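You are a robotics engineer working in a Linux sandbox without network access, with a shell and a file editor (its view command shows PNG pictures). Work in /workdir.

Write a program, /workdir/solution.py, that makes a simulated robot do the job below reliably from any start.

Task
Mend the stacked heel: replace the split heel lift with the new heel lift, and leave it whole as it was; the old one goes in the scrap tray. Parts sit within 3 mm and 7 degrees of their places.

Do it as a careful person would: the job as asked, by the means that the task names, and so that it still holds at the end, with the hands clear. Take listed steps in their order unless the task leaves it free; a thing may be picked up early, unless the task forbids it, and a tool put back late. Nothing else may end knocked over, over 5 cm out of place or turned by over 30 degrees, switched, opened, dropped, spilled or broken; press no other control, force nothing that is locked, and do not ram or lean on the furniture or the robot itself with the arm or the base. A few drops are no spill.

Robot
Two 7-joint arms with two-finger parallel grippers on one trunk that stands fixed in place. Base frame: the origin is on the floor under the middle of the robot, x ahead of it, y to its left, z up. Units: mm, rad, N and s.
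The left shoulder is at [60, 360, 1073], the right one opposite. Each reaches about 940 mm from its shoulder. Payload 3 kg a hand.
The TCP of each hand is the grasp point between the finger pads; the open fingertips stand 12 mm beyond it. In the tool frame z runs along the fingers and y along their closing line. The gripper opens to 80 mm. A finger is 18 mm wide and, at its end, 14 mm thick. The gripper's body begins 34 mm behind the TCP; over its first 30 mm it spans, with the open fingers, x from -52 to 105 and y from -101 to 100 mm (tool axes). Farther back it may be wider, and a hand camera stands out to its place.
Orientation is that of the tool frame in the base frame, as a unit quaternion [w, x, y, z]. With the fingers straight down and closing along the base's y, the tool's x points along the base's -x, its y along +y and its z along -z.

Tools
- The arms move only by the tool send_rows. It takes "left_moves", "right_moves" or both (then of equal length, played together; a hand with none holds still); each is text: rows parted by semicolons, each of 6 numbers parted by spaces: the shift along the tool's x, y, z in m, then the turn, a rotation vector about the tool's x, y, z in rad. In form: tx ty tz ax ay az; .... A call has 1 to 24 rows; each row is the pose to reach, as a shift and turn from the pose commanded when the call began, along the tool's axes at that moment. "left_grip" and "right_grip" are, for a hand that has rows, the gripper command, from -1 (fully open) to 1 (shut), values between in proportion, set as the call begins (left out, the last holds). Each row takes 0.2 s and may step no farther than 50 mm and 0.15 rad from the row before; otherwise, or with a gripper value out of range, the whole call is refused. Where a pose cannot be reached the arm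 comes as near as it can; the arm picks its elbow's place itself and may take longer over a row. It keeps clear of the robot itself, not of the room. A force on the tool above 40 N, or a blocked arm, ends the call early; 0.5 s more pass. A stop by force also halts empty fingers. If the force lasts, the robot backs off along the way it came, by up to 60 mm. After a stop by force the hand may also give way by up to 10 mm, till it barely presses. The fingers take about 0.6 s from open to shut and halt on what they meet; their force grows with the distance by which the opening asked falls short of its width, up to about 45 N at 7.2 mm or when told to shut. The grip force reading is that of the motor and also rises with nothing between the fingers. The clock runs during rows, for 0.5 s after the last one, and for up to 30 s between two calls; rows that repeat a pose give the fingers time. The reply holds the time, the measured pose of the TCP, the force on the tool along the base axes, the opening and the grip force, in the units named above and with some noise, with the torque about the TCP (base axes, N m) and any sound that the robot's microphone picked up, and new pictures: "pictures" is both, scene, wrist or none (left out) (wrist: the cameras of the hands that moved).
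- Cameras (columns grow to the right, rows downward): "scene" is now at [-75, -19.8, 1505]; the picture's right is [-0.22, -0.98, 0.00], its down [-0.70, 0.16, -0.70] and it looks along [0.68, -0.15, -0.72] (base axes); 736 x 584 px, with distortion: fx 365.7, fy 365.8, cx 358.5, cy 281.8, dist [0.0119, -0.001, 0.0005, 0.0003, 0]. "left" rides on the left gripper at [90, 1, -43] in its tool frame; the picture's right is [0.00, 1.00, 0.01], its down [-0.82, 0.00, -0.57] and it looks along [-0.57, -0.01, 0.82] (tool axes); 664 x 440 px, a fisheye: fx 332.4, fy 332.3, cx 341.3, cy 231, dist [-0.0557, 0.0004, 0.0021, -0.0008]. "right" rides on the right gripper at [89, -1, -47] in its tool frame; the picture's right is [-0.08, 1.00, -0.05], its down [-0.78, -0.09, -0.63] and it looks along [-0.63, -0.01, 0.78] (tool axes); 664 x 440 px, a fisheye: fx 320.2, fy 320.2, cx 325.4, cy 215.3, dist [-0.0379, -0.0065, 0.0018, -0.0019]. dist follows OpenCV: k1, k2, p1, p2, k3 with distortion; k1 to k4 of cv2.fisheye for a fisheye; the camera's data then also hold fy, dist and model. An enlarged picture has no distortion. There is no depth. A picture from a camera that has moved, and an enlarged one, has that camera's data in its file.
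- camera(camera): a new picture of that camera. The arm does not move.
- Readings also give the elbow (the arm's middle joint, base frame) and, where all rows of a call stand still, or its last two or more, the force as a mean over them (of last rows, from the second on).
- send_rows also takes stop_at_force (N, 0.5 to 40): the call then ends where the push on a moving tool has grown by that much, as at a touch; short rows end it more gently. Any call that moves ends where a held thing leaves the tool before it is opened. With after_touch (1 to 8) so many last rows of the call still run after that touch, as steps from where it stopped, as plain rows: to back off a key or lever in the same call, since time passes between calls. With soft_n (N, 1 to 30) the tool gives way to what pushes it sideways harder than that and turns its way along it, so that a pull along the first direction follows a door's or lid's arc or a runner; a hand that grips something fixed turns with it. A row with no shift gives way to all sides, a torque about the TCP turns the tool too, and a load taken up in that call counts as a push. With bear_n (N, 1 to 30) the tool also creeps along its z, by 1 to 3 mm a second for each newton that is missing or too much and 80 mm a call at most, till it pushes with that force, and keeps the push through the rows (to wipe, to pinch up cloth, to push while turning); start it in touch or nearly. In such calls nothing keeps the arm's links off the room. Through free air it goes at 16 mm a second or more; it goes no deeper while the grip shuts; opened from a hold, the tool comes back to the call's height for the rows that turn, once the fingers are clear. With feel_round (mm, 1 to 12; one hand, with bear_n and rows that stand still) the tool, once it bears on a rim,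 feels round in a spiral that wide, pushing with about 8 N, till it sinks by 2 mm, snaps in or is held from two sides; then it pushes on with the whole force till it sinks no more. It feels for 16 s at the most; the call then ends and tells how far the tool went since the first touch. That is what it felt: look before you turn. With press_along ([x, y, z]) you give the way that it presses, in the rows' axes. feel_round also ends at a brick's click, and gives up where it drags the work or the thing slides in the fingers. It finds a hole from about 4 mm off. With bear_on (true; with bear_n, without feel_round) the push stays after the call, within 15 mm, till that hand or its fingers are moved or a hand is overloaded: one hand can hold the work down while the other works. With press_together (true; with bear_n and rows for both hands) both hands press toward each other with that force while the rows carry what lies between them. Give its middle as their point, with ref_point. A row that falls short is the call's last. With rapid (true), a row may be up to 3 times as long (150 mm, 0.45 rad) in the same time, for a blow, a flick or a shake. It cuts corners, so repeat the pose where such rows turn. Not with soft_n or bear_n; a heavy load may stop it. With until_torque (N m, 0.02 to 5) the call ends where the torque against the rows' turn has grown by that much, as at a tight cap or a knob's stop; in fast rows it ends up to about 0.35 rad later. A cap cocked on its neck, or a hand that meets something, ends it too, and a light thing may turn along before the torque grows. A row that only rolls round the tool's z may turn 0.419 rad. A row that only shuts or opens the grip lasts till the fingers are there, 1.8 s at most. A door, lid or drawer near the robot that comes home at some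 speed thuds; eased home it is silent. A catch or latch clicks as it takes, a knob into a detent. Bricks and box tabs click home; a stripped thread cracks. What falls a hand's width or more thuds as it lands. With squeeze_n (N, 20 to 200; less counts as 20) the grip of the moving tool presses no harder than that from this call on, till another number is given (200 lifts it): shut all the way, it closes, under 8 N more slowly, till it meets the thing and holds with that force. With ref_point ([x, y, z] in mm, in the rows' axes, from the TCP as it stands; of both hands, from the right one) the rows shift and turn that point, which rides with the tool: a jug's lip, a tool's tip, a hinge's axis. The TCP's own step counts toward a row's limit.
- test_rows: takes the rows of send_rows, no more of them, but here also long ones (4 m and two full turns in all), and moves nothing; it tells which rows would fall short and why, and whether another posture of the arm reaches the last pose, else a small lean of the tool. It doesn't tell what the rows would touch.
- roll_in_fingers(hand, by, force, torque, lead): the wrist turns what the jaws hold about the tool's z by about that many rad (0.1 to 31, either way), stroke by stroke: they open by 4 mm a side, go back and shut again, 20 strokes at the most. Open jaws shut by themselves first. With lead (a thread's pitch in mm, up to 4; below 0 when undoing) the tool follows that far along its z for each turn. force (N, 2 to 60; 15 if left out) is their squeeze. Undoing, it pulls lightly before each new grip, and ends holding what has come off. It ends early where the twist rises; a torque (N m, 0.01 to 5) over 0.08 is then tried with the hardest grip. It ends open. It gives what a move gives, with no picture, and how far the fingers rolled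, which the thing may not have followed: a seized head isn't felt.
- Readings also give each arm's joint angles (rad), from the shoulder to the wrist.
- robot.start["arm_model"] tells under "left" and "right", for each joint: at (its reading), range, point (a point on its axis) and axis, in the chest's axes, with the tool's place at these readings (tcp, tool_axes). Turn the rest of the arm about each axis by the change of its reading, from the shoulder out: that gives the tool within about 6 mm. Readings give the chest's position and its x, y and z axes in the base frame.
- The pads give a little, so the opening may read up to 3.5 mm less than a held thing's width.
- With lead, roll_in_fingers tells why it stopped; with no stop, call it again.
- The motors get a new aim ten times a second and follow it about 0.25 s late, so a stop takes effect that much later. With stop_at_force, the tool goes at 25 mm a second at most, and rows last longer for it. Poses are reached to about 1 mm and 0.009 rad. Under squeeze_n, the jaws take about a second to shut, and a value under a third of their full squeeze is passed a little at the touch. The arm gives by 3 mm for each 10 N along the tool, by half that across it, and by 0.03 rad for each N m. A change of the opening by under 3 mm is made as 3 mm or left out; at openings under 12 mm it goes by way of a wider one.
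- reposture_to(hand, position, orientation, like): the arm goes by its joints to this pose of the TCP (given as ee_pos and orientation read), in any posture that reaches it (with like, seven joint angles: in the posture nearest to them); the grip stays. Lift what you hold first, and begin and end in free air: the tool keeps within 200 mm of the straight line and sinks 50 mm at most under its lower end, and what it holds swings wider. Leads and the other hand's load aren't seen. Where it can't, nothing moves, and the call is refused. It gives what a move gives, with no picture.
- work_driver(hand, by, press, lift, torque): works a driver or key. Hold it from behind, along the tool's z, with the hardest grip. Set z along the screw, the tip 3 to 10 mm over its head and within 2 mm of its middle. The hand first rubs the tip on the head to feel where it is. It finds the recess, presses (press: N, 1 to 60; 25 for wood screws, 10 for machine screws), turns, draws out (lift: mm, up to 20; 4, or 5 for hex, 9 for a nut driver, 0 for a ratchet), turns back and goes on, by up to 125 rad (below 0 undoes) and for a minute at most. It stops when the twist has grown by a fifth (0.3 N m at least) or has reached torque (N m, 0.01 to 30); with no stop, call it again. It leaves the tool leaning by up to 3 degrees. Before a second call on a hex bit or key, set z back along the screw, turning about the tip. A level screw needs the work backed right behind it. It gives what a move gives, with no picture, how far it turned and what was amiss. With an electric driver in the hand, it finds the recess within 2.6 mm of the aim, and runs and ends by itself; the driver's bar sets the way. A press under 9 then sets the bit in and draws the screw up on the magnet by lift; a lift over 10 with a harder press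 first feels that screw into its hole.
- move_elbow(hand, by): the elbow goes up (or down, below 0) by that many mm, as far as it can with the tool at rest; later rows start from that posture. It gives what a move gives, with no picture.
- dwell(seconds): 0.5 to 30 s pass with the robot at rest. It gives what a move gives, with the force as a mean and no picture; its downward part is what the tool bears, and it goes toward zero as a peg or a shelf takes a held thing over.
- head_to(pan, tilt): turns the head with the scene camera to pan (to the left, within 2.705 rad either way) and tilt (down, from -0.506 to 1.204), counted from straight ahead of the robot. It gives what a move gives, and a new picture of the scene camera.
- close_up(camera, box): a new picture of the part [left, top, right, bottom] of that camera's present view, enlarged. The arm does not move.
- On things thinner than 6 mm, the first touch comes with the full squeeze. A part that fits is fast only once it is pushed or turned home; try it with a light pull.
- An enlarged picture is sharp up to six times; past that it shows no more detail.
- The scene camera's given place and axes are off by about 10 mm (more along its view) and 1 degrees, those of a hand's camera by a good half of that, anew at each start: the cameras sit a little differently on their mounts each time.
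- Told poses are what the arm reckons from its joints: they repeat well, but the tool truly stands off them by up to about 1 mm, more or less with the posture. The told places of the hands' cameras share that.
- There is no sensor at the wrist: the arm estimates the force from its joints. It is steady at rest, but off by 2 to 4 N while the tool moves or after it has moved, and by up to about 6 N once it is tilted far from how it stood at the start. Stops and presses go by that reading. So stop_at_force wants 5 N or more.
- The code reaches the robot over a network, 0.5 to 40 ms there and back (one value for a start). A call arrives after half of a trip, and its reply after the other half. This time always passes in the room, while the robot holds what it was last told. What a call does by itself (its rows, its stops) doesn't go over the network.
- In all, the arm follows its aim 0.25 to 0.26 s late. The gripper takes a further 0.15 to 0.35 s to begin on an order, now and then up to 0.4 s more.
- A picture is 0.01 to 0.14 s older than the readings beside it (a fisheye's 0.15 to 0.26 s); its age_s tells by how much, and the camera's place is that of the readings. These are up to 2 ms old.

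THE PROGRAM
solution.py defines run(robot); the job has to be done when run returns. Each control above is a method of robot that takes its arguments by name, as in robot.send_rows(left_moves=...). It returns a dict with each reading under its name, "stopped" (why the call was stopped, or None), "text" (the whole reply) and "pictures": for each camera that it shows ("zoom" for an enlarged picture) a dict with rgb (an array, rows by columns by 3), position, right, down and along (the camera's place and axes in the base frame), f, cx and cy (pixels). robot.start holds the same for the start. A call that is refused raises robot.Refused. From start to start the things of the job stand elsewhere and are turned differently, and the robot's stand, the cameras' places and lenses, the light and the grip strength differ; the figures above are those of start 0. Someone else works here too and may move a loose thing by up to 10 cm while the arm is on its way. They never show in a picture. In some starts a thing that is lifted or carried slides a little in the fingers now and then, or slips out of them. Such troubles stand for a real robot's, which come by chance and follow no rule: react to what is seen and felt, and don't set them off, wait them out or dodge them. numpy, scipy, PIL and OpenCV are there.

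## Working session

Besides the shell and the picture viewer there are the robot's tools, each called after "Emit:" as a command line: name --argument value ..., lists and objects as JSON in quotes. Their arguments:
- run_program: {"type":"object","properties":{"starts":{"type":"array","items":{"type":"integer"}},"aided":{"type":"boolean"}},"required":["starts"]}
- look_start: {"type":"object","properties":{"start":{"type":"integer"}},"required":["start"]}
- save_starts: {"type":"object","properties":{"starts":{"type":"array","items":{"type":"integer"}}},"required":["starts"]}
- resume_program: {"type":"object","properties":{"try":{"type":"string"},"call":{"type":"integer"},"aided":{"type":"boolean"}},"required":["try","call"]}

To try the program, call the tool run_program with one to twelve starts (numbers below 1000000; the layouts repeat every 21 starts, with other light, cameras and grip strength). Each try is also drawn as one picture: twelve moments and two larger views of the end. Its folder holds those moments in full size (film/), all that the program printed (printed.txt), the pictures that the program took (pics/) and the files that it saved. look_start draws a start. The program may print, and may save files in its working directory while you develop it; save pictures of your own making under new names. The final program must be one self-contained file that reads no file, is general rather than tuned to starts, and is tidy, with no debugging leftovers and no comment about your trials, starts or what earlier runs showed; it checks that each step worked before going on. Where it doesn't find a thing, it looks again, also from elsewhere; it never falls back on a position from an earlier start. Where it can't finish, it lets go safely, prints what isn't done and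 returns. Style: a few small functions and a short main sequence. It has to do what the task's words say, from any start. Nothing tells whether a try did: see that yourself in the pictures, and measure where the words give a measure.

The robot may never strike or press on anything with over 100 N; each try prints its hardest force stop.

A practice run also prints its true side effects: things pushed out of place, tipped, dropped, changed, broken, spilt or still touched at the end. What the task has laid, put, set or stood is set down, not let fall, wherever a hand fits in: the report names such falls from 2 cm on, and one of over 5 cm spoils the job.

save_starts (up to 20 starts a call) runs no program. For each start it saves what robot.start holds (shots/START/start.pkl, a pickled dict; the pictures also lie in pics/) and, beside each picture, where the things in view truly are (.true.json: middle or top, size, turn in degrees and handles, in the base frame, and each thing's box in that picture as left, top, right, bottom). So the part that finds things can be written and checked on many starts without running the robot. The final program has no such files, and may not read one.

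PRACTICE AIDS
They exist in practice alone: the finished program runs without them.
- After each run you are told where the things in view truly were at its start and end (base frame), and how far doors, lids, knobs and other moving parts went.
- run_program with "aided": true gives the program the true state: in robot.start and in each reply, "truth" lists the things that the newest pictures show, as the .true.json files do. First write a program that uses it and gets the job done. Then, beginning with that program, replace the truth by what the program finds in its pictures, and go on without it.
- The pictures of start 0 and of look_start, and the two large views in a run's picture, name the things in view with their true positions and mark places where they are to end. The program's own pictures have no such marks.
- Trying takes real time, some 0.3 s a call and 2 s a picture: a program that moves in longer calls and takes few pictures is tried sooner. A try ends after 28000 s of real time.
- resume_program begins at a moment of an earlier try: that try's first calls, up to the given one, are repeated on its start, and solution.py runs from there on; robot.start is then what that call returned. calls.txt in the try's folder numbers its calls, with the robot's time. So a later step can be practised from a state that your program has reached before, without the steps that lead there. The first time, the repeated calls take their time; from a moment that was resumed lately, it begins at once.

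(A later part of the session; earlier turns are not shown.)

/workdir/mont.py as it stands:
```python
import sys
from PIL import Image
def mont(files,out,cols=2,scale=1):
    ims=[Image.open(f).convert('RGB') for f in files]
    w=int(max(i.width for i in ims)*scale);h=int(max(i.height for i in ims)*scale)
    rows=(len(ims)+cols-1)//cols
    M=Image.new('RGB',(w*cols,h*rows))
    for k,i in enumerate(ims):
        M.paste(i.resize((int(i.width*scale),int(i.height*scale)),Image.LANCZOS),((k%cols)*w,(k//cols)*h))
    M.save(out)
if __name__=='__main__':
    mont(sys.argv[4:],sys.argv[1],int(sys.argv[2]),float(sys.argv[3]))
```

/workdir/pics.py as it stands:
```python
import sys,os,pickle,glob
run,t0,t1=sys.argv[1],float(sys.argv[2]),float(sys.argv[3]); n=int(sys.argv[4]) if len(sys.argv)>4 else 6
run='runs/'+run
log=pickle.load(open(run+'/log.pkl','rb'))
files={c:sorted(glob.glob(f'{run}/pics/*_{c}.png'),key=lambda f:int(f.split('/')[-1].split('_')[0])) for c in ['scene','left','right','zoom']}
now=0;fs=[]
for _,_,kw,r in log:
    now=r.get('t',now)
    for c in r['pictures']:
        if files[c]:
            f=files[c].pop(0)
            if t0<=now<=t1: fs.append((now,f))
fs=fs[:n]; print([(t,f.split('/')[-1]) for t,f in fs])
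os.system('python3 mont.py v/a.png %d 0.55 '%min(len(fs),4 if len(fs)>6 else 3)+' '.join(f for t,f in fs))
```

Emit:
run_program --starts '[7,8,11,14,15,16,17,18,19,4]' --aided true

```text
start 7: the program ran to its end; ended at 634 s after 291 calls; force stops 0; side effects: heel lift3 on the floor; picture: runs/016_start7/film.png
truly, at the start (base frame, mm): heel lift middle [662.0, -345.0, 823.0], turned -96.0 degrees; new heel lift middle [687.0, 23.0, 732.0], turned -143.0 degrees; heel lift middle [662.0, -347.0, 842.0], turned -96.0 degrees; heel lift middle [662.0, -348.0, 852.0], turned -96.0 degrees; rubber heel tip middle [662.0, -349.0, 863.0], turned -96.0 degrees; split heel lift middle [662.0, -346.0, 832.0], turned -96.0 degrees; heel scrap top [616.0, -579.0, 716.0], turned -74.0 degrees; lift rest middle [688.0, 24.0, 720.0], turned -143.0 degrees; mobile phone middle [778.0, -56.0, 716.0], turned -47.0 degrees; scrap tray middle [616.0, -579.0, 725.0], turned -74.0 degrees; coin middle [853.0, 33.0, 714.0], turned -102.0 degrees; rechargeable cell middle [709.0, -664.0, 738.0], turned -54.0 degrees; scooter battery middle [854.0, -250.0, 764.0], turned -81.0 degrees
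truly, at the end (base frame, mm): heel lift middle [662.0, -345.0, 823.0], turned -96.0 degrees; new heel lift middle [687.0, 23.0, 732.0], turned -143.0 degrees; heel lift middle [-93.0, -639.0, -3.0], turned 122.0 degrees; heel lift middle [591.0, -99.0, 717.0], turned -156.0 degrees; rubber heel tip middle [667.0, -189.0, 717.0], turned -70.0 degrees; split heel lift middle [661.0, -346.0, 832.0], turned -96.0 degrees; heel scrap top [616.0, -579.0, 716.0], turned -74.0 degrees; scrap tray middle [616.0, -579.0, 725.0], turned -74.0 degrees
truly, parts that move: battery charger switch slides from 0 (shut) to 14 (open) mm: 0 at the start, 0 to 0 on the way, 0 at the end; cell charger lid turns from 0 (shut) to 105 (open) degrees: 98.1 at the start, 98.1 to 98.1 on the way, 98.1 at the end; cordless clothes steamer power slides from 0 (shut) to 14 (open) mm: 0 at the start, 0 to 0 on the way, 0 at the end; bobble remover power slides from 0 (shut) to 14 (open) mm: -0 at the start, -0 to -0 on the way, -0 at the end
T: the right hand did not get down to its goal
T: the lift 3 was not found
T: the lift 3 was not found
T: the lift 3 was not found
T: the lift 3 was not found
T: the lift 3 was not found
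T: the lift 3 was not found
T: the lift 3 was not found
Not done: could not park the lift 3

start 8: the program ran to its end; ended at 431 s after 222 calls; force stops 0; side effects: none; picture: runs/016_start8/film.png
truly, at the start (base frame, mm): heel lift middle [368.0, -787.0, 831.0], turned -133.0 degrees; new heel lift middle [581.0, -485.0, 741.0], turned -90.0 degrees; heel lift middle [367.0, -789.0, 851.0], turned -133.0 degrees; heel lift middle [366.0, -789.0, 861.0], turned -133.0 degrees; rubber heel tip middle [366.0, -790.0, 871.0], turned -133.0 degrees; split heel lift middle [368.0, -788.0, 841.0], turned -133.0 degrees; heel scrap top [165.0, -955.0, 725.0], turned -160.0 degrees
truly, at the end (base frame, mm): heel lift middle [368.0, -787.0, 831.0], turned -133.0 degrees; new heel lift middle [368.0, -788.0, 841.0], turned -133.0 degrees; heel lift middle [367.0, -789.0, 851.0], turned -133.0 degrees; heel lift middle [366.0, -790.0, 861.0], turned -133.0 degrees; rubber heel tip middle [366.0, -790.0, 871.0], turned -132.0 degrees; split heel lift middle [147.0, -957.0, 730.0], turned -24.0 degrees; heel scrap top [165.0, -955.0, 725.0], turned -160.0 degrees; lift rest middle [601.0, -479.0, 728.0], turned -117.0 degrees
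truly, parts that move: battery charger switch slides from 0 (shut) to 14 (open) mm: 0 at the start, 0 to 0 on the way, 0 at the end; bobble remover power slides from 0 (shut) to 14 (open) mm: -0 at the start, -0 to -0 on the way, -0 at the end; cell charger lid turns from 0 (shut) to 105 (open) degrees: 98.2 at the start, 98.2 to 98.2 on the way, 98.2 at the end; cordless clothes steamer power slides from 0 (shut) to 14 (open) mm: 0 at the start, 0 to 0 on the way, 0 at the end; counting money box lid turns from 0 (shut) to 105 (open) degrees: -0 at the start, -0 to -0 on the way, -0 at the end; punch lever turns from 0 (shut) to 35 (open) degrees: -0 at the start, -0 to -0 on the way, -0 at the end; label printer print button slides from 0 (shut) to 3 (open) mm: -0 at the start, -0 to -0 on the way, -0 at the end
The heel is mended.

start 11: the program ran to its end; ended at 543 s after 259 calls; force stops 0; side effects: none; picture: runs/016_start11/film.png
truly, at the start (base frame, mm): heel lift middle [756.0, -240.0, 824.0], turned -87.0 degrees; new heel lift middle [706.0, 52.0, 733.0], turned 124.0 degrees; heel lift middle [756.0, -242.0, 843.0], turned -87.0 degrees; heel lift middle [756.0, -243.0, 853.0], turned -87.0 degrees; rubber heel tip middle [756.0, -244.0, 864.0], turned -87.0 degrees; split heel lift middle [756.0, -241.0, 834.0], turned -87.0 degrees; heel scrap top [789.0, -497.0, 718.0], turned -84.0 degrees; lift rest middle [712.0, 37.0, 721.0], turned -80.0 degrees
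truly, at the end (base frame, mm): heel lift middle [756.0, -240.0, 824.0], turned -87.0 degrees; new heel lift middle [756.0, -241.0, 834.0], turned -87.0 degrees; heel lift middle [756.0, -242.0, 843.0], turned -87.0 degrees; heel lift middle [756.0, -243.0, 853.0], turned -87.0 degrees; rubber heel tip middle [756.0, -244.0, 864.0], turned -88.0 degrees; split heel lift middle [781.0, -517.0, 723.0], turned 51.0 degrees; heel scrap top [789.0, -497.0, 718.0], turned -84.0 degrees
truly, parts that move: battery charger switch slides from 0 (shut) to 14 (open) mm: 0 at the start, 0 to 0 on the way, 0 at the end; bobble remover power slides from 0 (shut) to 14 (open) mm: -0 at the start, -0 to -0 on the way, -0 at the end; cell charger lid turns from 0 (shut) to 105 (open) degrees: 102.4 at the start, 102.4 to 102.4 on the way, 102.4 at the end
T: the new lift does not lie as expected
The heel is mended.

start 14: the program ran to its end; ended at 663 s after 288 calls; force stops 0; side effects: none; picture: runs/016_start14/film.png
truly, at the start (base frame, mm): heel lift middle [745.0, -246.0, 820.0], turned -87.0 degrees; new heel lift middle [636.0, 46.0, 730.0], turned -115.0 degrees; heel lift middle [746.0, -248.0, 840.0], turned -87.0 degrees; heel lift middle [746.0, -249.0, 850.0], turned -87.0 degrees; rubber heel tip middle [746.0, -250.0, 860.0], turned -87.0 degrees; split heel lift middle [746.0, -247.0, 830.0], turned -87.0 degrees; heel scrap top [669.0, -601.0, 714.0], turned -77.0 degrees; lift rest middle [636.0, 46.0, 717.0], turned -115.0 degrees; scooter battery middle [841.0, -152.0, 762.0], turned -72.0 degrees; mobile phone middle [826.0, 53.0, 714.0], turned 16.0 degrees; bobble remover power middle [976.0, 60.0, 787.0], slid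 to -0.0 (shut 0.0, open 14.0); steamer filler cap middle [1045.0, -18.0, 882.0], turned -54.0 degrees
truly, at the end (base frame, mm): heel lift middle [745.0, -246.0, 820.0], turned -87.0 degrees; new heel lift middle [636.0, 46.0, 730.0], turned -115.0 degrees; heel lift middle [746.0, -248.0, 840.0], turned -87.0 degrees; heel lift middle [746.0, -249.0, 850.0], turned -87.0 degrees; rubber heel tip middle [739.0, -257.0, 865.0], turned -104.0 degrees; split heel lift middle [746.0, -247.0, 830.0], turned -87.0 degrees; heel scrap top [669.0, -601.0, 714.0], turned -77.0 degrees
truly, parts that move: bobble remover power slides from 0 (shut) to 14 (open) mm: -0 at the start, -0 to -0 on the way, -0 at the end; battery charger switch slides from 0 (shut) to 14 (open) mm: 0 at the start, 0 to 0 on the way, 0 at the end; cell charger lid turns from 0 (shut) to 105 (open) degrees: 105 at the start, 105 to 105 on the way, 105 at the end
T: the right hand  row 6 (right hand): the held thing left the tool; the commanded po
T: the rubber tip was not found
T: the rubber tip was not found
T: the rubber tip was not found
T: the rubber tip was not found
T: the rubber tip was not found
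T: the rubber tip was not found
T: the rubber tip was not found
Not done: could not park the rubber tip

start 15: the program ran to its end; ended at 478 s after 242 calls; force stops 0; side effects: none; picture: runs/016_start15/film.png
truly, at the start (base frame, mm): heel lift middle [721.0, -268.0, 839.0], turned -85.0 degrees; new heel lift middle [699.0, -653.0, 748.0], turned -136.0 degrees; heel lift middle [721.0, -270.0, 859.0], turned -85.0 degrees; heel lift middle [721.0, -271.0, 869.0], turned -85.0 degrees; rubber heel tip middle [721.0, -272.0, 879.0], turned -85.0 degrees; split heel lift middle [721.0, -269.0, 849.0], turned -85.0 degrees; heel scrap top [656.0, 43.0, 733.0], turned -79.0 degrees; scrap tray middle [656.0, 43.0, 742.0], turned -79.0 degrees
truly, at the end (base frame, mm): heel lift middle [721.0, -268.0, 839.0], turned -85.0 degrees; new heel lift middle [721.0, -269.0, 849.0], turned -85.0 degrees; heel lift middle [721.0, -270.0, 859.0], turned -85.0 degrees; heel lift middle [721.0, -271.0, 869.0], turned -85.0 degrees; rubber heel tip middle [721.0, -272.0, 879.0], turned -83.0 degrees; split heel lift middle [652.0, 37.0, 738.0], turned 42.0 degrees; heel scrap top [656.0, 43.0, 733.0], turned -79.0 degrees
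truly, parts that move: bobble remover power slides from 0 (shut) to 14 (open) mm: -0 at the start, -0 to -0 on the way, -0 at the end; battery charger switch slides from 0 (shut) to 14 (open) mm: 0 at the start, 0 to 0 on the way, 0 at the end; cell charger lid turns from 0 (shut) to 105 (open) degrees: 97.1 at the start, 97.1 to 97.1 on the way, 97.1 at the end; cordless clothes steamer power slides from 0 (shut) to 14 (open) mm: 0 at the start, 0 to 0 on the way, 0 at the end
T: the right hand  row 6 (right hand): the held thing left the tool; the commanded po
The heel is mended.

start 16: the program ran to its end; ended at 591 s after 280 calls; force stops 0; side effects: none; picture: runs/016_start16/film.png
truly, at the start (base frame, mm): heel lift middle [716.0, -301.0, 827.0], turned -93.0 degrees; new heel lift middle [759.0, 78.0, 736.0], turned 137.0 degrees; heel lift middle [716.0, -303.0, 846.0], turned -93.0 degrees; heel lift middle [716.0, -304.0, 856.0], turned -93.0 degrees; rubber heel tip middle [716.0, -305.0, 867.0], turned -93.0 degrees; split heel lift middle [716.0, -302.0, 836.0], turned -93.0 degrees; heel scrap top [628.0, -550.0, 720.0], turned -70.0 degrees; scrap tray middle [628.0, -550.0, 729.0], turned -70.0 degrees
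truly, at the end (base frame, mm): heel lift middle [716.0, -301.0, 827.0], turned -93.0 degrees; new heel lift middle [716.0, -302.0, 836.0], turned -92.0 degrees; heel lift middle [716.0, -303.0, 846.0], turned -93.0 degrees; heel lift middle [716.0, -304.0, 856.0], turned -93.0 degrees; rubber heel tip middle [716.0, -305.0, 867.0], turned -92.0 degrees; split heel lift middle [619.0, -552.0, 725.0], turned 6.0 degrees; heel scrap top [628.0, -550.0, 720.0], turned -70.0 degrees; scrap tray middle [628.0, -550.0, 729.0], turned -70.0 degrees
truly, parts that move: battery charger switch slides from 0 (shut) to 14 (open) mm: 0 at the start, 0 to 0 on the way, 0 at the end; cell charger lid turns from 0 (shut) to 105 (open) degrees: 100.6 at the start, 100.6 to 100.6 on the way, 100.6 at the end; cordless clothes steamer power slides from 0 (shut) to 14 (open) mm: 0 at the start, 0 to 0 on the way, 0 at the end; punch lever turns from 0 (shut) to 35 (open) degrees: -0 at the start, -0 to -0 on the way, -0 at the end; label printer print button slides from 0 (shut) to 3 (open) mm: -0 at the start, -0 to -0 on the way, -0 at the end
T: the new lift does not lie as expected
The heel is mended.

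start 17: the program ran to its end; ended at 411 s after 196 calls; force stops 0; side effects: none; picture: runs/016_start17/film.png
truly, at the start (base frame, mm): heel lift middle [776.0, -305.0, 828.0], turned -85.0 degrees; new heel lift middle [640.0, 68.0, 737.0], turned -124.0 degrees; heel lift middle [776.0, -307.0, 847.0], turned -85.0 degrees; heel lift middle [776.0, -308.0, 857.0], turned -85.0 degrees; rubber heel tip middle [776.0, -309.0, 868.0], turned -85.0 degrees; split heel lift middle [776.0, -306.0, 838.0], turned -85.0 degrees; heel scrap top [802.0, -638.0, 722.0], turned -96.0 degrees; lift rest middle [650.0, 68.0, 725.0], turned -114.0 degrees
truly, at the end (base frame, mm): heel lift middle [776.0, -305.0, 828.0], turned -85.0 degrees; new heel lift middle [776.0, -306.0, 838.0], turned -85.0 degrees; heel lift middle [785.0, -190.0, 723.0], turned 13.0 degrees; heel lift middle [691.0, -118.0, 723.0], turned -21.0 degrees; rubber heel tip middle [662.0, -224.0, 723.0], turned -30.0 degrees; split heel lift middle [792.0, -642.0, 727.0], turned 25.0 degrees; heel scrap top [802.0, -638.0, 722.0], turned -96.0 degrees
truly, parts that move: bobble remover power slides from 0 (shut) to 14 (open) mm: 0 at the start, 0 to 0 on the way, 0 at the end; battery charger switch slides from 0 (shut) to 14 (open) mm: 0 at the start, 0 to 0 on the way, 0 at the end; cell charger lid turns from 0 (shut) to 105 (open) degrees: 99.2 at the start, 99.2 to 99.2 on the way, 99.2 at the end
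T: the right hand  row 8 (right hand): the held thing left the tool; the commanded po
T: the right hand  row 22 (right hand): the held thing left the tool; the commanded p
T: the right hand did not get down to its goal
T: the right hand did not get down to its goal
T: the right hand did not get down to its goal
T: the right hand did not get down to its goal
T: the right hand did not get down to its goal
T: the right hand did not get down to its goal
T: the right hand did not get down to its goal
T: the right hand did not get down to its goal
Not done: could not stack the lift 3

start 18: the program ran to its end; ended at 425 s after 206 calls; force stops 0; side effects: heel lift4 is still touched; picture: runs/016_start18/film.png
truly, at the start (base frame, mm): heel lift middle [674.0, -335.0, 834.0], turned -95.0 degrees; new heel lift middle [707.0, -35.0, 743.0], turned -119.0 degrees; heel lift middle [674.0, -337.0, 853.0], turned -95.0 degrees; heel lift middle [674.0, -338.0, 863.0], turned -95.0 degrees; rubber heel tip middle [674.0, -339.0, 874.0], turned -95.0 degrees; split heel lift middle [674.0, -336.0, 844.0], turned -95.0 degrees; heel scrap top [608.0, -590.0, 728.0], turned -112.0 degrees; lift rest middle [707.0, -35.0, 731.0], turned -119.0 degrees; scrap tray middle [608.0, -590.0, 737.0], turned -112.0 degrees; mobile phone middle [803.0, -85.0, 728.0], turned -38.0 degrees
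truly, at the end (base frame, mm): heel lift middle [674.0, -335.0, 834.0], turned -95.0 degrees; new heel lift middle [674.0, -336.0, 844.0], turned -95.0 degrees; heel lift middle [674.0, -338.0, 853.0], turned -96.0 degrees; heel lift middle [429.0, -433.0, 1094.0], turned -12.0 degrees; rubber heel tip middle [620.0, -225.0, 729.0], turned -72.0 degrees; split heel lift middle [595.0, -596.0, 733.0], turned 8.0 degrees; heel scrap top [608.0, -590.0, 728.0], turned -112.0 degrees; scrap tray middle [608.0, -590.0, 737.0], turned -112.0 degrees
truly, parts that move: battery charger switch slides from 0 (shut) to 14 (open) mm: 0 at the start, 0 to 0 on the way, 0 at the end; cell charger lid turns from 0 (shut) to 105 (open) degrees: 93.6 at the start, 93.6 to 93.6 on the way, 93.6 at the end; cordless clothes steamer power slides from 0 (shut) to 14 (open) mm: 0 at the start, 0 to 0 on the way, 0 at the end; bobble remover power slides from 0 (shut) to 14 (open) mm: -0 at the start, -0 to -0 on the way, -0 at the end
T: the right hand did not get down to its goal
T: the right hand did not get down to its goal
T: there is no free spot on the bench
T: there is no free spot on the bench
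T: there is no free spot on the bench
T: there is no free spot on the bench
T: there is no free spot on the bench
T: there is no free spot on the bench
T: there is no free spot on the bench
T: there is no free spot on the bench
Not done: could not stack the lift 4

start 19: the program ran to its end; ended at 447 s after 226 calls; force stops 0; side effects: none; picture: runs/016_start19/film.png
truly, at the start (base frame, mm): heel lift middle [751.0, -226.0, 821.0], turned -89.0 degrees; new heel lift middle [703.0, -574.0, 730.0], turned 24.0 degrees; heel lift middle [751.0, -228.0, 841.0], turned -89.0 degrees; heel lift middle [751.0, -229.0, 851.0], turned -89.0 degrees; rubber heel tip middle [751.0, -230.0, 861.0], turned -89.0 degrees; split heel lift middle [751.0, -227.0, 831.0], turned -89.0 degrees; heel scrap top [696.0, 22.0, 715.0], turned -84.0 degrees; scrap tray middle [696.0, 22.0, 724.0], turned -84.0 degrees
truly, at the end (base frame, mm): heel lift middle [751.0, -226.0, 821.0], turned -89.0 degrees; new heel lift middle [751.0, -227.0, 831.0], turned -89.0 degrees; heel lift middle [619.0, -325.0, 716.0], turned 4.0 degrees; heel lift middle [651.0, -460.0, 716.0], turned 33.0 degrees; rubber heel tip middle [652.0, -130.0, 716.0], turned -65.0 degrees; split heel lift middle [689.0, 23.0, 720.0], turned -25.0 degrees; heel scrap top [696.0, 22.0, 715.0], turned -84.0 degrees
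truly, parts that move: bobble remover power slides from 0 (shut) to 14 (open) mm: -0 at the start, -0 to -0 on the way, -0 at the end; battery charger switch slides from 0 (shut) to 14 (open) mm: 0 at the start, 0 to 0 on the way, 0 at the end; cell charger lid turns from 0 (shut) to 105 (open) degrees: 98.4 at the start, 98.4 to 98.4 on the way, 98.4 at the end; cordless clothes steamer power slides from 0 (shut) to 14 (open) mm: 0 at the start, 0 to 0 on the way, 0 at the end
T: the lift 3 does not lie as expected
T: the lift 3 does not lie as expected
T: the lift 3 does not lie as expected
T: the lift 3 does not lie as expected
T: the lift 3 does not lie as expected
T: the lift 3 does not lie as expected
T: the lift 3 does not lie as expected
T: the lift 3 does not lie as expected
Not done: could not stack the lift 3

start 4: the program ran to its end; ended at 538 s after 260 calls; force stops 0; side effects: none; picture: runs/016_start4/film.png
truly, at the start (base frame, mm): heel lift middle [717.0, -310.0, 832.0], turned -88.0 degrees; new heel lift middle [706.0, -2.0, 742.0], turned -125.0 degrees; heel lift middle [717.0, -312.0, 852.0], turned -88.0 degrees; heel lift middle [717.0, -313.0, 862.0], turned -88.0 degrees; rubber heel tip middle [717.0, -314.0, 873.0], turned -88.0 degrees; split heel lift middle [717.0, -311.0, 842.0], turned -88.0 degrees; heel scrap top [661.0, -611.0, 726.0], turned -88.0 degrees; lift rest middle [706.0, -2.0, 730.0], turned -125.0 degrees; scooter battery middle [837.0, -219.0, 774.0], turned -125.0 degrees; mobile phone middle [841.0, 12.0, 726.0], turned -17.0 degrees; bobble remover power middle [951.0, 21.0, 799.0], slid to -0.0 (shut 0.0, open 14.0)
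truly, at the end (base frame, mm): heel lift middle [717.0, -310.0, 832.0], turned -88.0 degrees; new heel lift middle [717.0, -311.0, 842.0], turned -87.0 degrees; heel lift middle [589.0, 26.0, 727.0], turned -146.0 degrees; heel lift middle [618.0, -92.0, 727.0], turned 25.0 degrees; rubber heel tip middle [649.0, -200.0, 727.0], turned -71.0 degrees; split heel lift middle [656.0, -613.0, 731.0], turned 18.0 degrees; heel scrap top [661.0, -611.0, 726.0], turned -88.0 degrees
truly, parts that move: bobble remover power slides from 0 (shut) to 14 (open) mm: -0 at the start, -0 to -0 on the way, -0 at the end; battery charger switch slides from 0 (shut) to 14 (open) mm: 0 at the start, 0 to 0 on the way, 0 at the end; cell charger lid turns from 0 (shut) to 105 (open) degrees: 105 at the start, 105 to 105 on the way, 105 at the end; punch lever turns from 0 (shut) to 35 (open) degrees: -0 at the start, -0 to -0 on the way, -0 at the end; label printer print button slides from 0 (shut) to 3 (open) mm: -0 at the start, -0 to -0 on the way, -0 at the end
T: the fingers missed the new lift
T: the fingers missed the new lift
T: the fingers missed the new lift
T: the fingers missed the new lift
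T: the right hand did not get down to its goal
Not done: could not stack the new lift
```

```bash
cd /workdir && cat > ctx.sh <<'E'
# usage: ctx.sh RUN before after [max]
grep -m${4:-1} -B$2 -A$3 "Trying again" runs/$1/log.txt | sed 's/np.float64//g; s/ (right hand)//; s/the force on the tool changed.*/FORCE/; s/ \[\]$//' | cut -c1-175
E
sh ctx.sh 016_start7 22 14
```

```text
#   fits [(0.82)]
# again lift 4 0.82 [590.5 -98.5 723.6 | -156.2 0.0 0.0] 0.1 0.09
# grip right [3.0 -0.0 3.0 | 0.0 0.0 0.0]
# right 167.7 [588.7 -100.2 791.8 | -155.9 -0.7 0.6] -> [588.6 -100.2 791.7 | -155.9 -0.7 0.6] [1.9, -0.9, 0.8] 68.8 0.1 
# right 169.6 [588.6 -100.2 928.0 | -155.9 -0.7 0.6] -> [588.5 -101.4 928.0 | -155.9 -0.7 0.6] [-0.6, -0.9, 0.2] 68.8 0.1 
# right 174.3 [625.6 -229.7 928.0 | 50.1 -0.3 0.3] -> [625.5 -229.5 927.9 | 49.9 -0.5 0.6] [0.1, 0.0, 0.7] 68.8 0.0 
# right 179.0 [660.9 -351.9 928.0 | -96.6 0.0 0.0] -> [661.1 -351.8 928.6 | -96.5 -0.1 0.3] [0.5, 1.1, 0.3] 68.8 0.0 
# right 180.4 [660.9 -351.9 911.0 | -96.6 0.0 0.0] -> [661.1 -351.8 910.7 | -96.3 -0.0 -0.2] [1.0, -0.6, 1.9] 68.8 0.0 
#   fits [(0.77), (0.7), (0.47)]
# again lift 3 0.77 [660.9 -348.6 848.4 | -96.6 0.0 0.0] 0.42 None
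# right 184.5 [660.5 -351.6 866.4 | -96.6 0.0 0.0] -> [660.0 -351.7 866.4 | -96.8 -0.2 0.0] [1.1, -0.4, 0.8] 68.8 0.0 
#   fits [(0.71), (0.63), (0.43)]
# again lift 3 0.71 [660.8 -348.9 848.2 | -96.8 0.0 0.0] 0.42 0.42
# right 189.0 [660.5 -351.8 851.2 | -96.8 0.0 0.0] -> [660.6 -352.0 851.6 | -96.8 -0.2 0.0] [1.0, -1.1, 1.7] 68.8 0.1 
# right 190.7 [660.6 -352.0 851.6 | -96.8 -0.2 0.0] -> [660.9 -352.0 851.5 | -96.8 -0.2 0.0] [1.1, -1.2, 1.6] 51.5 35.1 
# right 192.6 [660.9 -352.0 866.5 | -96.8 -0.2 0.0] -> [661.0 -351.9 866.0 | -96.8 -0.2 0.0] [1.8, -1.2, -0.9] 51.5 34.9 
# right 194.3 [661.0 -351.9 901.0 | -96.8 -0.2 0.0] -> [660.6 -352.0 901.3 | -96.8 -0.2 0.0] [-0.1, -2.2, -0.8] 51.5 34.9 
# in hand lift 3 0.9 [3.4 0.3 3.6 | -0.0 -0.2 -0.1] was [3.1 0.5 3.3 | -0.0 -0.2 0.0]
# cost 12.8 of 553 there is no free spot on the bench
# right 195.6 [660.6 -352.0 928.0 | -96.8 -0.2 0.0] -> [660.7 -352.0 928.9 | -96.8 -0.1 0.1] [0.0, -1.9, -0.2] 51.5 34.3 
# right 198.7 [517.3 -687.2 928.0 | -78.4 -0.2 -0.1] -> [516.7 -687.6 926.5 | -78.6 -0.1 -0.1] [1.4, -0.8, -0.7] 51.5 34.3 
# right 201.2 [517.3 -687.2 856.6 | -78.4 -0.2 -0.1] -> [517.6 -687.0 874.6 | -78.4 0.1 -0.1] [0.9, -0.3, 2.6] 29.0 0.1 stopped in row 6: the held thing left the tool; the com
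Trying again: the right hand did not get down to its goal
# right 203.5 [517.6 -687.0 874.6 | -78.4 0.1 -0.1] -> [517.4 -687.1 874.6 | -78.4 0.1 -0.1] [0.6, -0.3, 2.1] 79.4 0.2  ['heard: thud']
# right 205.0 [517.4 -687.1 928.0 | -78.4 0.1 -0.1] -> [517.2 -687.2 927.9 | -78.4 -0.1 -0.1] [-1.0, -0.2, 0.4] 79.4 0.1 
# right 207.3 [451.8 -706.7 988.0 | -41.5 20.1 -0.0] -> [452.1 -706.2 988.1 | -41.4 20.0 0.2] [0.3, -1.2, -0.5] 79.4 0.1 
# cands [0.46, 0.4, 0.39, 0.39, 0.38, 0.38, 0.37, 0.37, 0.37, 0.36, 0.34, 0.31, 0.39, 0.39, 0.44, 0.37]
# right 211.8 [675.3 -599.1 988.0 | -21.2 20.1 0.0] -> [675.5 -600.0 987.2 | -21.5 20.2 -0.3] [1.3, 0.2, 1.8] 79.4 0.0 
# cands [0.46, 0.44, 0.44, 0.42, 0.4, 0.38, 0.37, 0.37, 0.36, 0.36, 0.46, 0.43, 0.59, 0.43, 0.63, 0.43]
#   fits [(0.63), (0.38), (0.34)]
# again lift 3 0.63 [659.7 -359.1 848.2 | -96.8 0.0 0.0] 0.05 0.42
# right 218.4 [719.2 -326.5 988.0 | 2.9 20.1 0.0] -> [718.9 -326.5 989.2 | 3.1 19.8 0.2] [0.4, -1.8, 1.2] 79.4 0.1 
# cands [0.69, 0.55, 0.5, 0.46, 0.45, 0.42, 0.42, 0.4, 0.4, 0.39, 0.54, 0.44, 0.6, 0.46, 0.58, 0.4]
#   fits [(0.75), (0.67), (0.58)]
# again lift 3 0.75 [660.4 -346.4 850.6 | -96.5 0.0 0.0] 0.05 0.42
#   fits [(0.5), (0.42), (0.52)]
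# again lift 3 0.52 [661.5 -344.9 847.1 | -93.2 14.1 -172.4] 0.05 0.42
```

View /workdir/runs/016_start7/film.png

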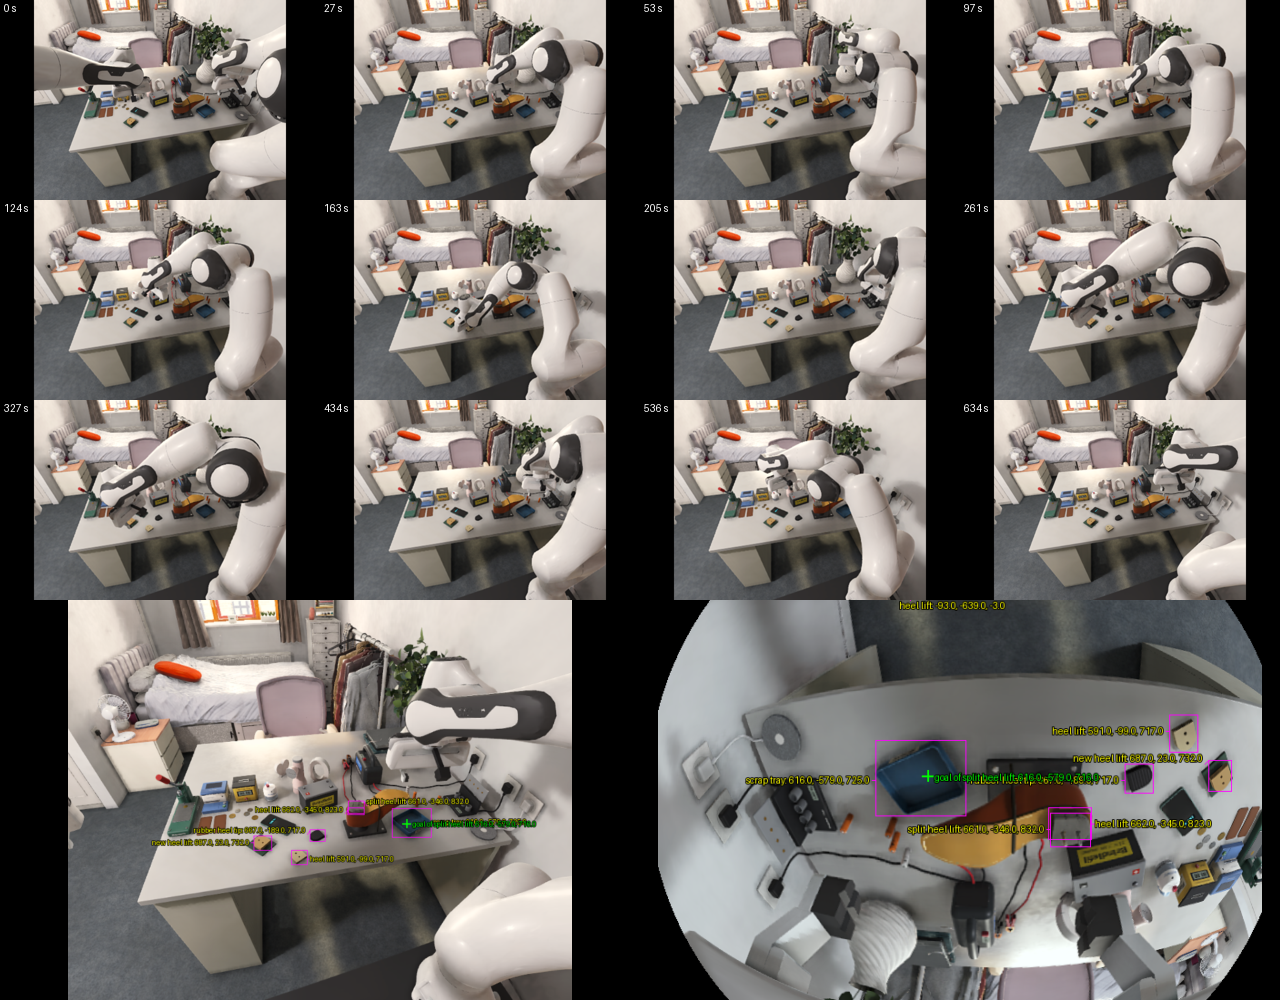

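```bash
cd /workdir; sh ctx.sh 016_start14 8 12; python3 pics.py 016_start14 100 135 8
```

```text
# again rubber tip 0.92 [746.8 -250.0 868.1 | -86.5 0.0 0.0] 0.0 None
# right 96.9 [747.0 -253.0 886.1 | -86.5 0.0 0.0] -> [747.2 -252.3 886.9 | -86.4 0.2 0.2] [-0.9, -1.0, -1.5] 64.0 0.1 
#   fits [(0.89)]
# again rubber tip 0.89 [746.5 -249.4 868.3 | -86.4 0.0 0.0] 0.0 0.0
# right 100.0 [746.7 -252.4 871.3 | -86.4 0.0 0.0] -> [746.3 -252.6 870.8 | -86.4 0.2 0.2] [-1.1, 0.1, -1.7] 64.0 0.1 
# right 101.7 [746.3 -252.6 870.8 | -86.4 0.2 0.2] -> [746.5 -252.6 870.8 | -86.8 -0.3 -0.0] [-0.8, -0.1, -1.3] 46.2 34.0 
# right 103.7 [746.5 -252.6 885.8 | -86.8 -0.3 -0.0] -> [746.5 -252.9 886.0 | -86.8 -0.3 -0.0] [-0.4, -0.7, -2.5] 46.2 33.7  ['heard: pop']
# right 105.5 [746.5 -252.9 921.0 | -86.8 -0.3 -0.0] -> [746.2 -253.4 920.9 | -86.8 -0.3 -0.0] [-0.9, 0.4, -1.1] 34.8 0.0 stopped in row 6: the held thing left the tool; the c
Trying again: the right hand did not arrive (stopped in row 6: the held thing left the tool; the commanded pose is now the measured one)
# right 107.6 [746.2 -253.4 920.9 | -86.8 -0.3 -0.0] -> [746.3 -253.4 920.8 | -86.8 -0.3 -0.0] [-1.0, 0.5, -1.3] 79.9 0.1 
# right 108.5 [746.3 -253.4 926.7 | -86.8 -0.3 -0.0] -> [746.2 -253.6 926.7 | -86.8 -0.3 -0.0] [-0.9, -1.8, -2.6] 79.9 0.0 
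# right 109.5 [746.8 -249.8 926.7 | -86.5 0.0 0.0] -> [746.6 -249.3 926.7 | -86.8 -0.3 -0.0] [0.3, -1.4, -1.8] 79.9 0.0 
#   fits [(0.39), (0.32), (0.36)]
# again rubber tip 0.39 [746.3 -251.4 865.2 | -87.2 0.0 0.0] 0.01 0.0
#   fits [(0.37), (0.35), (0.39)]
# again rubber tip 0.39 [748.3 -254.1 864.9 | -73.7 23.8 -148.5] 0.01 0.0
# right 117.0 [693.8 -213.9 986.7 | 13.0 20.1 0.0] -> [694.1 -214.6 987.2 | 13.5 19.9 0.3] [-0.1, 0.1, -3.3] 79.9 0.0 
# cands [0.49, 0.48, 0.47, 0.46, 0.45, 0.44, 0.44, 0.44, 0.42, 0.4, 0.67, 0.46, 0.55, 0.42, 0.47, 0.47]
#   fits [(0.45), (0.84)]
# again rubber tip 0.84 [739.7 -256.1 872.2 | -103.2 5.9 15.4] 0.0 0.0
#   fits [(0.36), (0.32), (0.25)]
[(109.5, '066_zoom.png'), (109.5, '067_zoom.png'), (117.0, '070_right.png'), (117.0, '071_zoom.png'), (117.0, '073_zoom.png'), (124.8, '075_right.png'), (124.8, '076_zoom.png'), (124.8, '078_zoom.png')]
```

View /workdir/v/a.png

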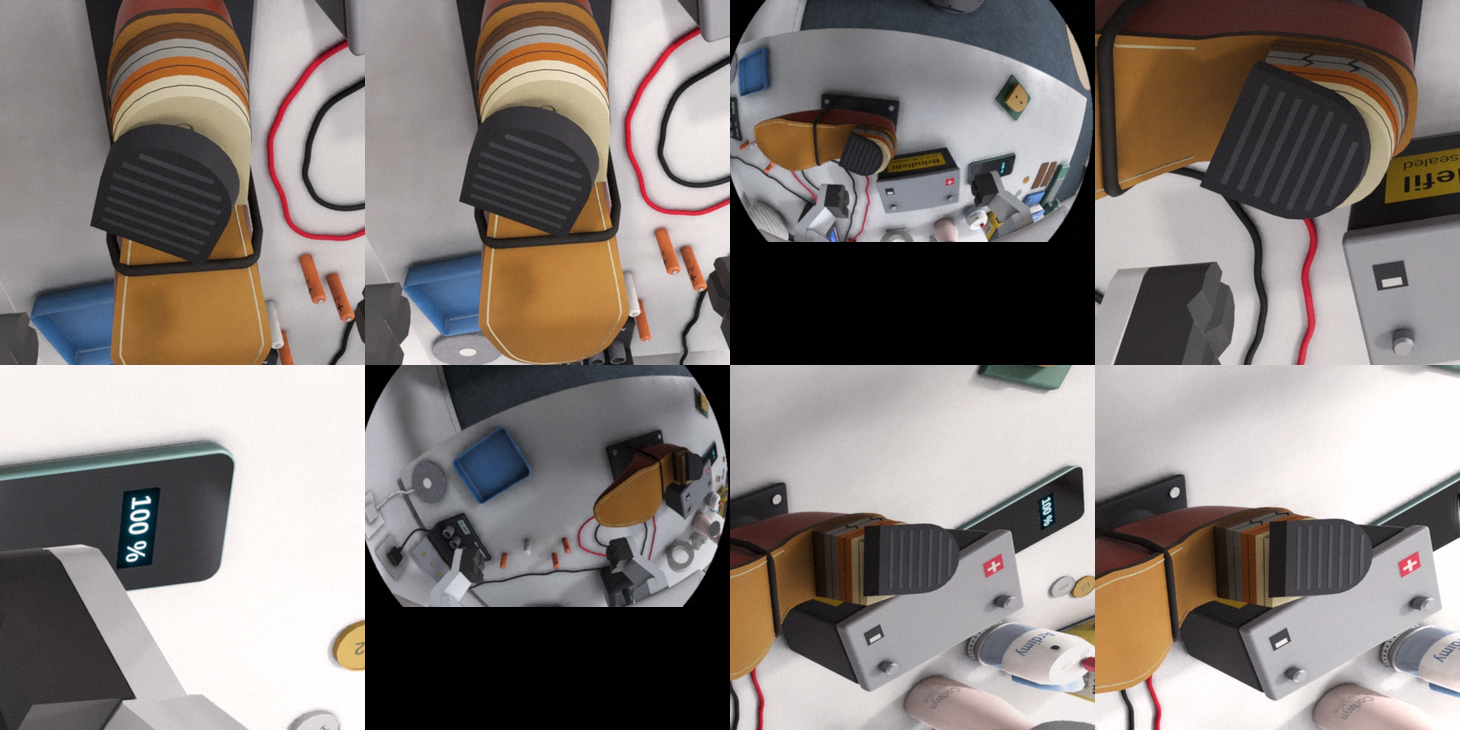

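```bash
cd /workdir && sh ctx.sh 016_start17 7 1 4 | tail -32; echo; sh ctx.sh 016_start18 7 1 3
```

```text
# in hand lift 3 0.89 [3.2 0.3 3.4 | 0.1 -0.4 0.0] was [3.1 0.6 3.4 | -0.0 -0.4 0.1]
# cost 14.8 of 399 there is no free spot on the bench
# right 184.7 [775.2 -312.4 933.0 | -85.2 -0.4 0.1] -> [774.9 -312.2 933.1 | -85.2 -0.4 0.1] [-1.7, -0.2, 0.0] 51.3 36.9 
# right 186.7 [663.4 -462.8 933.0 | 33.2 -0.4 0.0] -> [721.1 -385.3 933.6 | -28.1 -0.4 0.1] [-0.5, -1.1, -0.1] 41.3 0.1 stopped in row 8: the held thing left the tool; the com
Trying again: the right hand did not arrive (stopped in row 8: the held thing left the tool; the commanded pose is now the measured one)
# right 188.8 [721.1 -385.3 933.6 | -28.1 -0.4 0.1] -> [721.0 -385.2 933.4 | -28.1 -0.4 0.1] [1.1, 0.4, -0.5] 79.7 0.0 
--
# right 265.5 [637.0 62.5 745.6 | -124.5 0.0 0.0] -> [636.9 62.5 745.6 | -124.4 0.2 -0.1] [-1.1, 0.0, 1.3] 71.9 0.1 
# right 267.2 [636.9 62.5 745.6 | -124.4 0.2 -0.1] -> [636.7 62.9 745.4 | -124.5 -0.1 0.1] [-1.8, 0.2, 0.1] 53.7 37.1 
# right 269.1 [636.7 62.9 760.4 | -124.5 -0.1 0.1] -> [636.4 62.5 761.2 | -124.5 -0.1 0.1] [-0.2, 0.1, -1.1] 53.7 37.2 
# right 270.8 [636.4 62.5 796.2 | -124.5 -0.1 0.1] -> [636.9 63.0 795.9 | -124.5 -0.1 0.1] [-0.4, 0.3, -0.9] 53.7 36.7 
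# in hand new lift 0.91 [3.1 0.2 3.0 | 0.4 -0.2 0.0] was [2.8 -0.5 2.8 | 0.0 -0.1 0.1]
# right 272.8 [636.9 63.0 933.0 | -124.5 -0.1 0.1] -> [636.8 63.2 932.9 | -124.5 -0.1 -0.1] [-0.4, -0.9, -0.2] 53.7 37.0 
# right 277.4 [709.5 -133.3 933.0 | 68.1 -0.2 -0.0] -> [704.2 -116.6 933.2 | 82.5 -0.4 -0.1] [-0.5, -1.4, 1.0] 12.1 0.1 stopped in row 22: the held thing left the tool; the co
Trying again: the right hand did not arrive (stopped in row 22: the held thing left the tool; the commanded pose is now the measured one)
# right 279.3 [704.2 -116.6 933.2 | 82.5 -0.4 -0.1] -> [704.3 -116.3 932.9 | 82.6 -0.4 -0.1] [-0.5, -1.2, -0.4] 80.1 0.1 
--
#   fits [(0.78), (0.7), (0.49)]
# again new lift 0.78 [775.7 -309.1 844.4 | -85.0 0.0 0.0] 0.23 0.21
# cost 56.5 of 20 no hand can get at the lift 3
# grip right [-1.5 0.0 4.2 | -90.0 -8.6 0.0]
# right 333.5 [777.1 -312.5 933.0 | -84.5 -0.4 -0.1] -> [776.9 -312.8 932.8 | -84.5 -0.5 -0.2] [-1.5, 0.6, -1.5] 68.9 0.1 
# right 335.1 [786.0 -193.1 933.0 | -77.5 -8.6 0.0] -> [785.2 -193.2 931.8 | -77.3 -8.8 -0.3] [0.3, -0.5, -1.6] 68.9 0.0 
# right 340.3 [786.0 -193.1 791.3 | -77.5 -8.6 0.0] -> [787.0 -192.1 825.9 | -77.4 -8.7 0.1] [0.4, 0.2, 0.7] 68.9 0.1 stopped in row 13: FORCE
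Trying again: the right hand did not get down to its goal
# right 342.6 [787.0 -192.1 933.0 | -77.4 -8.7 0.1] -> [786.4 -192.9 932.5 | -77.3 -8.7 -0.1] [-0.1, -0.1, -0.3] 68.9 0.2 
# cost 76.4 of 20 no hand can get at the lift 3
# grip right [-1.5 0.0 4.2 | -90.0 8.6 0.0]
# right 344.0 [786.0 -193.1 933.0 | -77.5 8.6 0.0] -> [786.1 -193.8 933.6 | -77.7 8.9 0.2] [0.7, -1.0, 0.3] 68.9 0.1 
# right 349.4 [786.0 -193.1 791.3 | -77.5 8.6 0.0] -> [786.7 -193.0 825.8 | -77.5 8.5 0.1] [-0.7, -0.5, 0.3] 68.9 0.1 stopped in row 13: FORCE
Trying again: the right hand did not get down to its goal
# right 351.7 [786.7 -193.0 933.0 | -77.5 8.5 0.1] -> [786.1 -193.6 932.2 | -77.5 8.5 -0.0] [-0.5, -0.6, 0.1] 68.9 0.1 

# right 136.8 [673.7 -341.0 888.0 | -95.4 0.2 -0.0] -> [673.6 -340.9 887.9 | -95.4 0.2 -0.0] [-0.1, 1.2, -1.4] 48.8 34.4 
# right 138.5 [673.6 -340.9 922.9 | -95.4 0.2 -0.0] -> [673.3 -341.0 923.4 | -95.4 0.2 -0.0] [-0.9, 0.7, -1.9] 48.8 33.7 
# in hand lift 4 0.9 [3.4 0.7 3.4 | 0.0 0.5 -0.4] was [3.4 0.5 3.1 | 0.1 0.2 -0.0]
# cost 6.0 of 768 there is no free spot on the bench
# right 139.6 [673.3 -341.0 939.5 | -95.4 0.2 -0.0] -> [673.4 -340.6 939.4 | -95.4 0.2 -0.0] [0.3, 0.7, 0.3] 47.7 29.5 
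# right 142.6 [607.4 -119.6 939.5 | -19.0 0.5 -0.4] -> [607.5 -119.5 938.3 | -18.9 0.4 -0.6] [-0.3, -1.1, -0.7] 47.5 30.3 
# right 145.0 [607.4 -119.6 867.9 | -19.0 0.5 -0.4] -> [607.2 -119.9 884.8 | -19.0 0.5 -0.8] [-0.8, 1.1, 1.3] 38.9 0.0 stopped in row 7: the held thing left the tool; the comm
Trying again: the right hand did not get down to its goal
# right 147.4 [607.2 -119.9 884.8 | -19.0 0.5 -0.8] -> [607.2 -119.8 884.7 | -19.0 0.5 -0.8] [0.3, 0.3, 0.5] 80.0 0.0 
--
# cost 7.7 of 733 there is no free spot on the bench
# right 179.6 [672.7 -340.6 939.5 | -95.6 -0.0 -0.2] -> [672.7 -340.7 939.7 | -95.6 -0.0 -0.2] [-0.1, 0.1, -1.2] 51.8 33.6 
# right 182.6 [607.0 -104.3 939.5 | -18.0 0.2 -0.6] -> [606.9 -104.0 937.6 | -18.2 -0.1 -0.7] [0.9, -0.6, -1.1] 51.8 33.5 
# right 186.1 [607.0 -104.3 866.8 | -18.0 0.2 -0.6] -> [607.5 -104.7 866.9 | -17.8 0.4 -0.6] [-0.6, -0.3, 0.9] 51.8 33.7 
# room 62.09871174187111
# in hand lift 3 0.86 [2.9 0.7 2.4 | -0.1 0.1 -0.5] was [3.0 0.7 2.3 | -0.2 0.2 -0.6]
# right 190.5 [607.0 -104.2 748.9 | -17.8 0.1 -0.5] -> [607.5 -104.3 778.8 | -17.9 0.1 -0.4] [0.2, 0.2, 0.9] 1.1 0.0 stopped in row 9: the held thing left the tool; the comman
Trying again: the right hand did not get down to its goal
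# right 192.4 [607.5 -104.3 778.8 | -17.9 0.1 -0.4] -> [607.4 -104.3 779.0 | -17.9 0.2 -0.5] [0.5, 0.1, 0.8] 79.6 0.1 
--
#   fits [(0.68), (0.77), (0.44)]
# again lift 4 0.77 [578.4 -202.1 730.0 | -44.3 -11.4 -175.8] 0.09 0.05
# right 412.1 [578.0 -203.1 743.3 | -44.3 -11.4 4.2] -> [578.5 -203.1 743.8 | -44.1 -11.6 4.4] [0.7, 1.0, 0.1] 67.8 0.1 
# right 413.8 [578.5 -203.1 743.8 | -44.1 -11.6 4.4] -> [578.5 -203.1 743.8 | -44.1 -11.6 4.4] [0.8, 1.0, 0.1] 49.5 33.8 
# right 415.7 [578.5 -203.1 758.8 | -44.1 -11.6 4.4] -> [578.1 -203.3 758.7 | -44.1 -11.6 4.4] [0.2, -0.1, -2.7] 49.5 34.0 
# right 417.4 [578.1 -203.3 793.7 | -44.1 -11.6 4.4] -> [578.2 -203.3 793.8 | -44.1 -11.6 4.4] [-0.9, -0.6, -2.1] 49.5 34.2 
# in hand lift 4 0.9 [4.0 -0.7 -13.4 | -0.3 0.3 -179.7] was [3.5 -0.4 -13.4 | -0.1 0.2 -179.9]
Trying again: there is no free spot on the bench
# right 420.3 [578.2 -203.3 939.5 | -44.1 -11.6 4.4] -> [579.2 -203.0 939.5 | -44.1 -11.6 4.4] [-0.5, 0.1, -2.2] 49.5 34.5 
```

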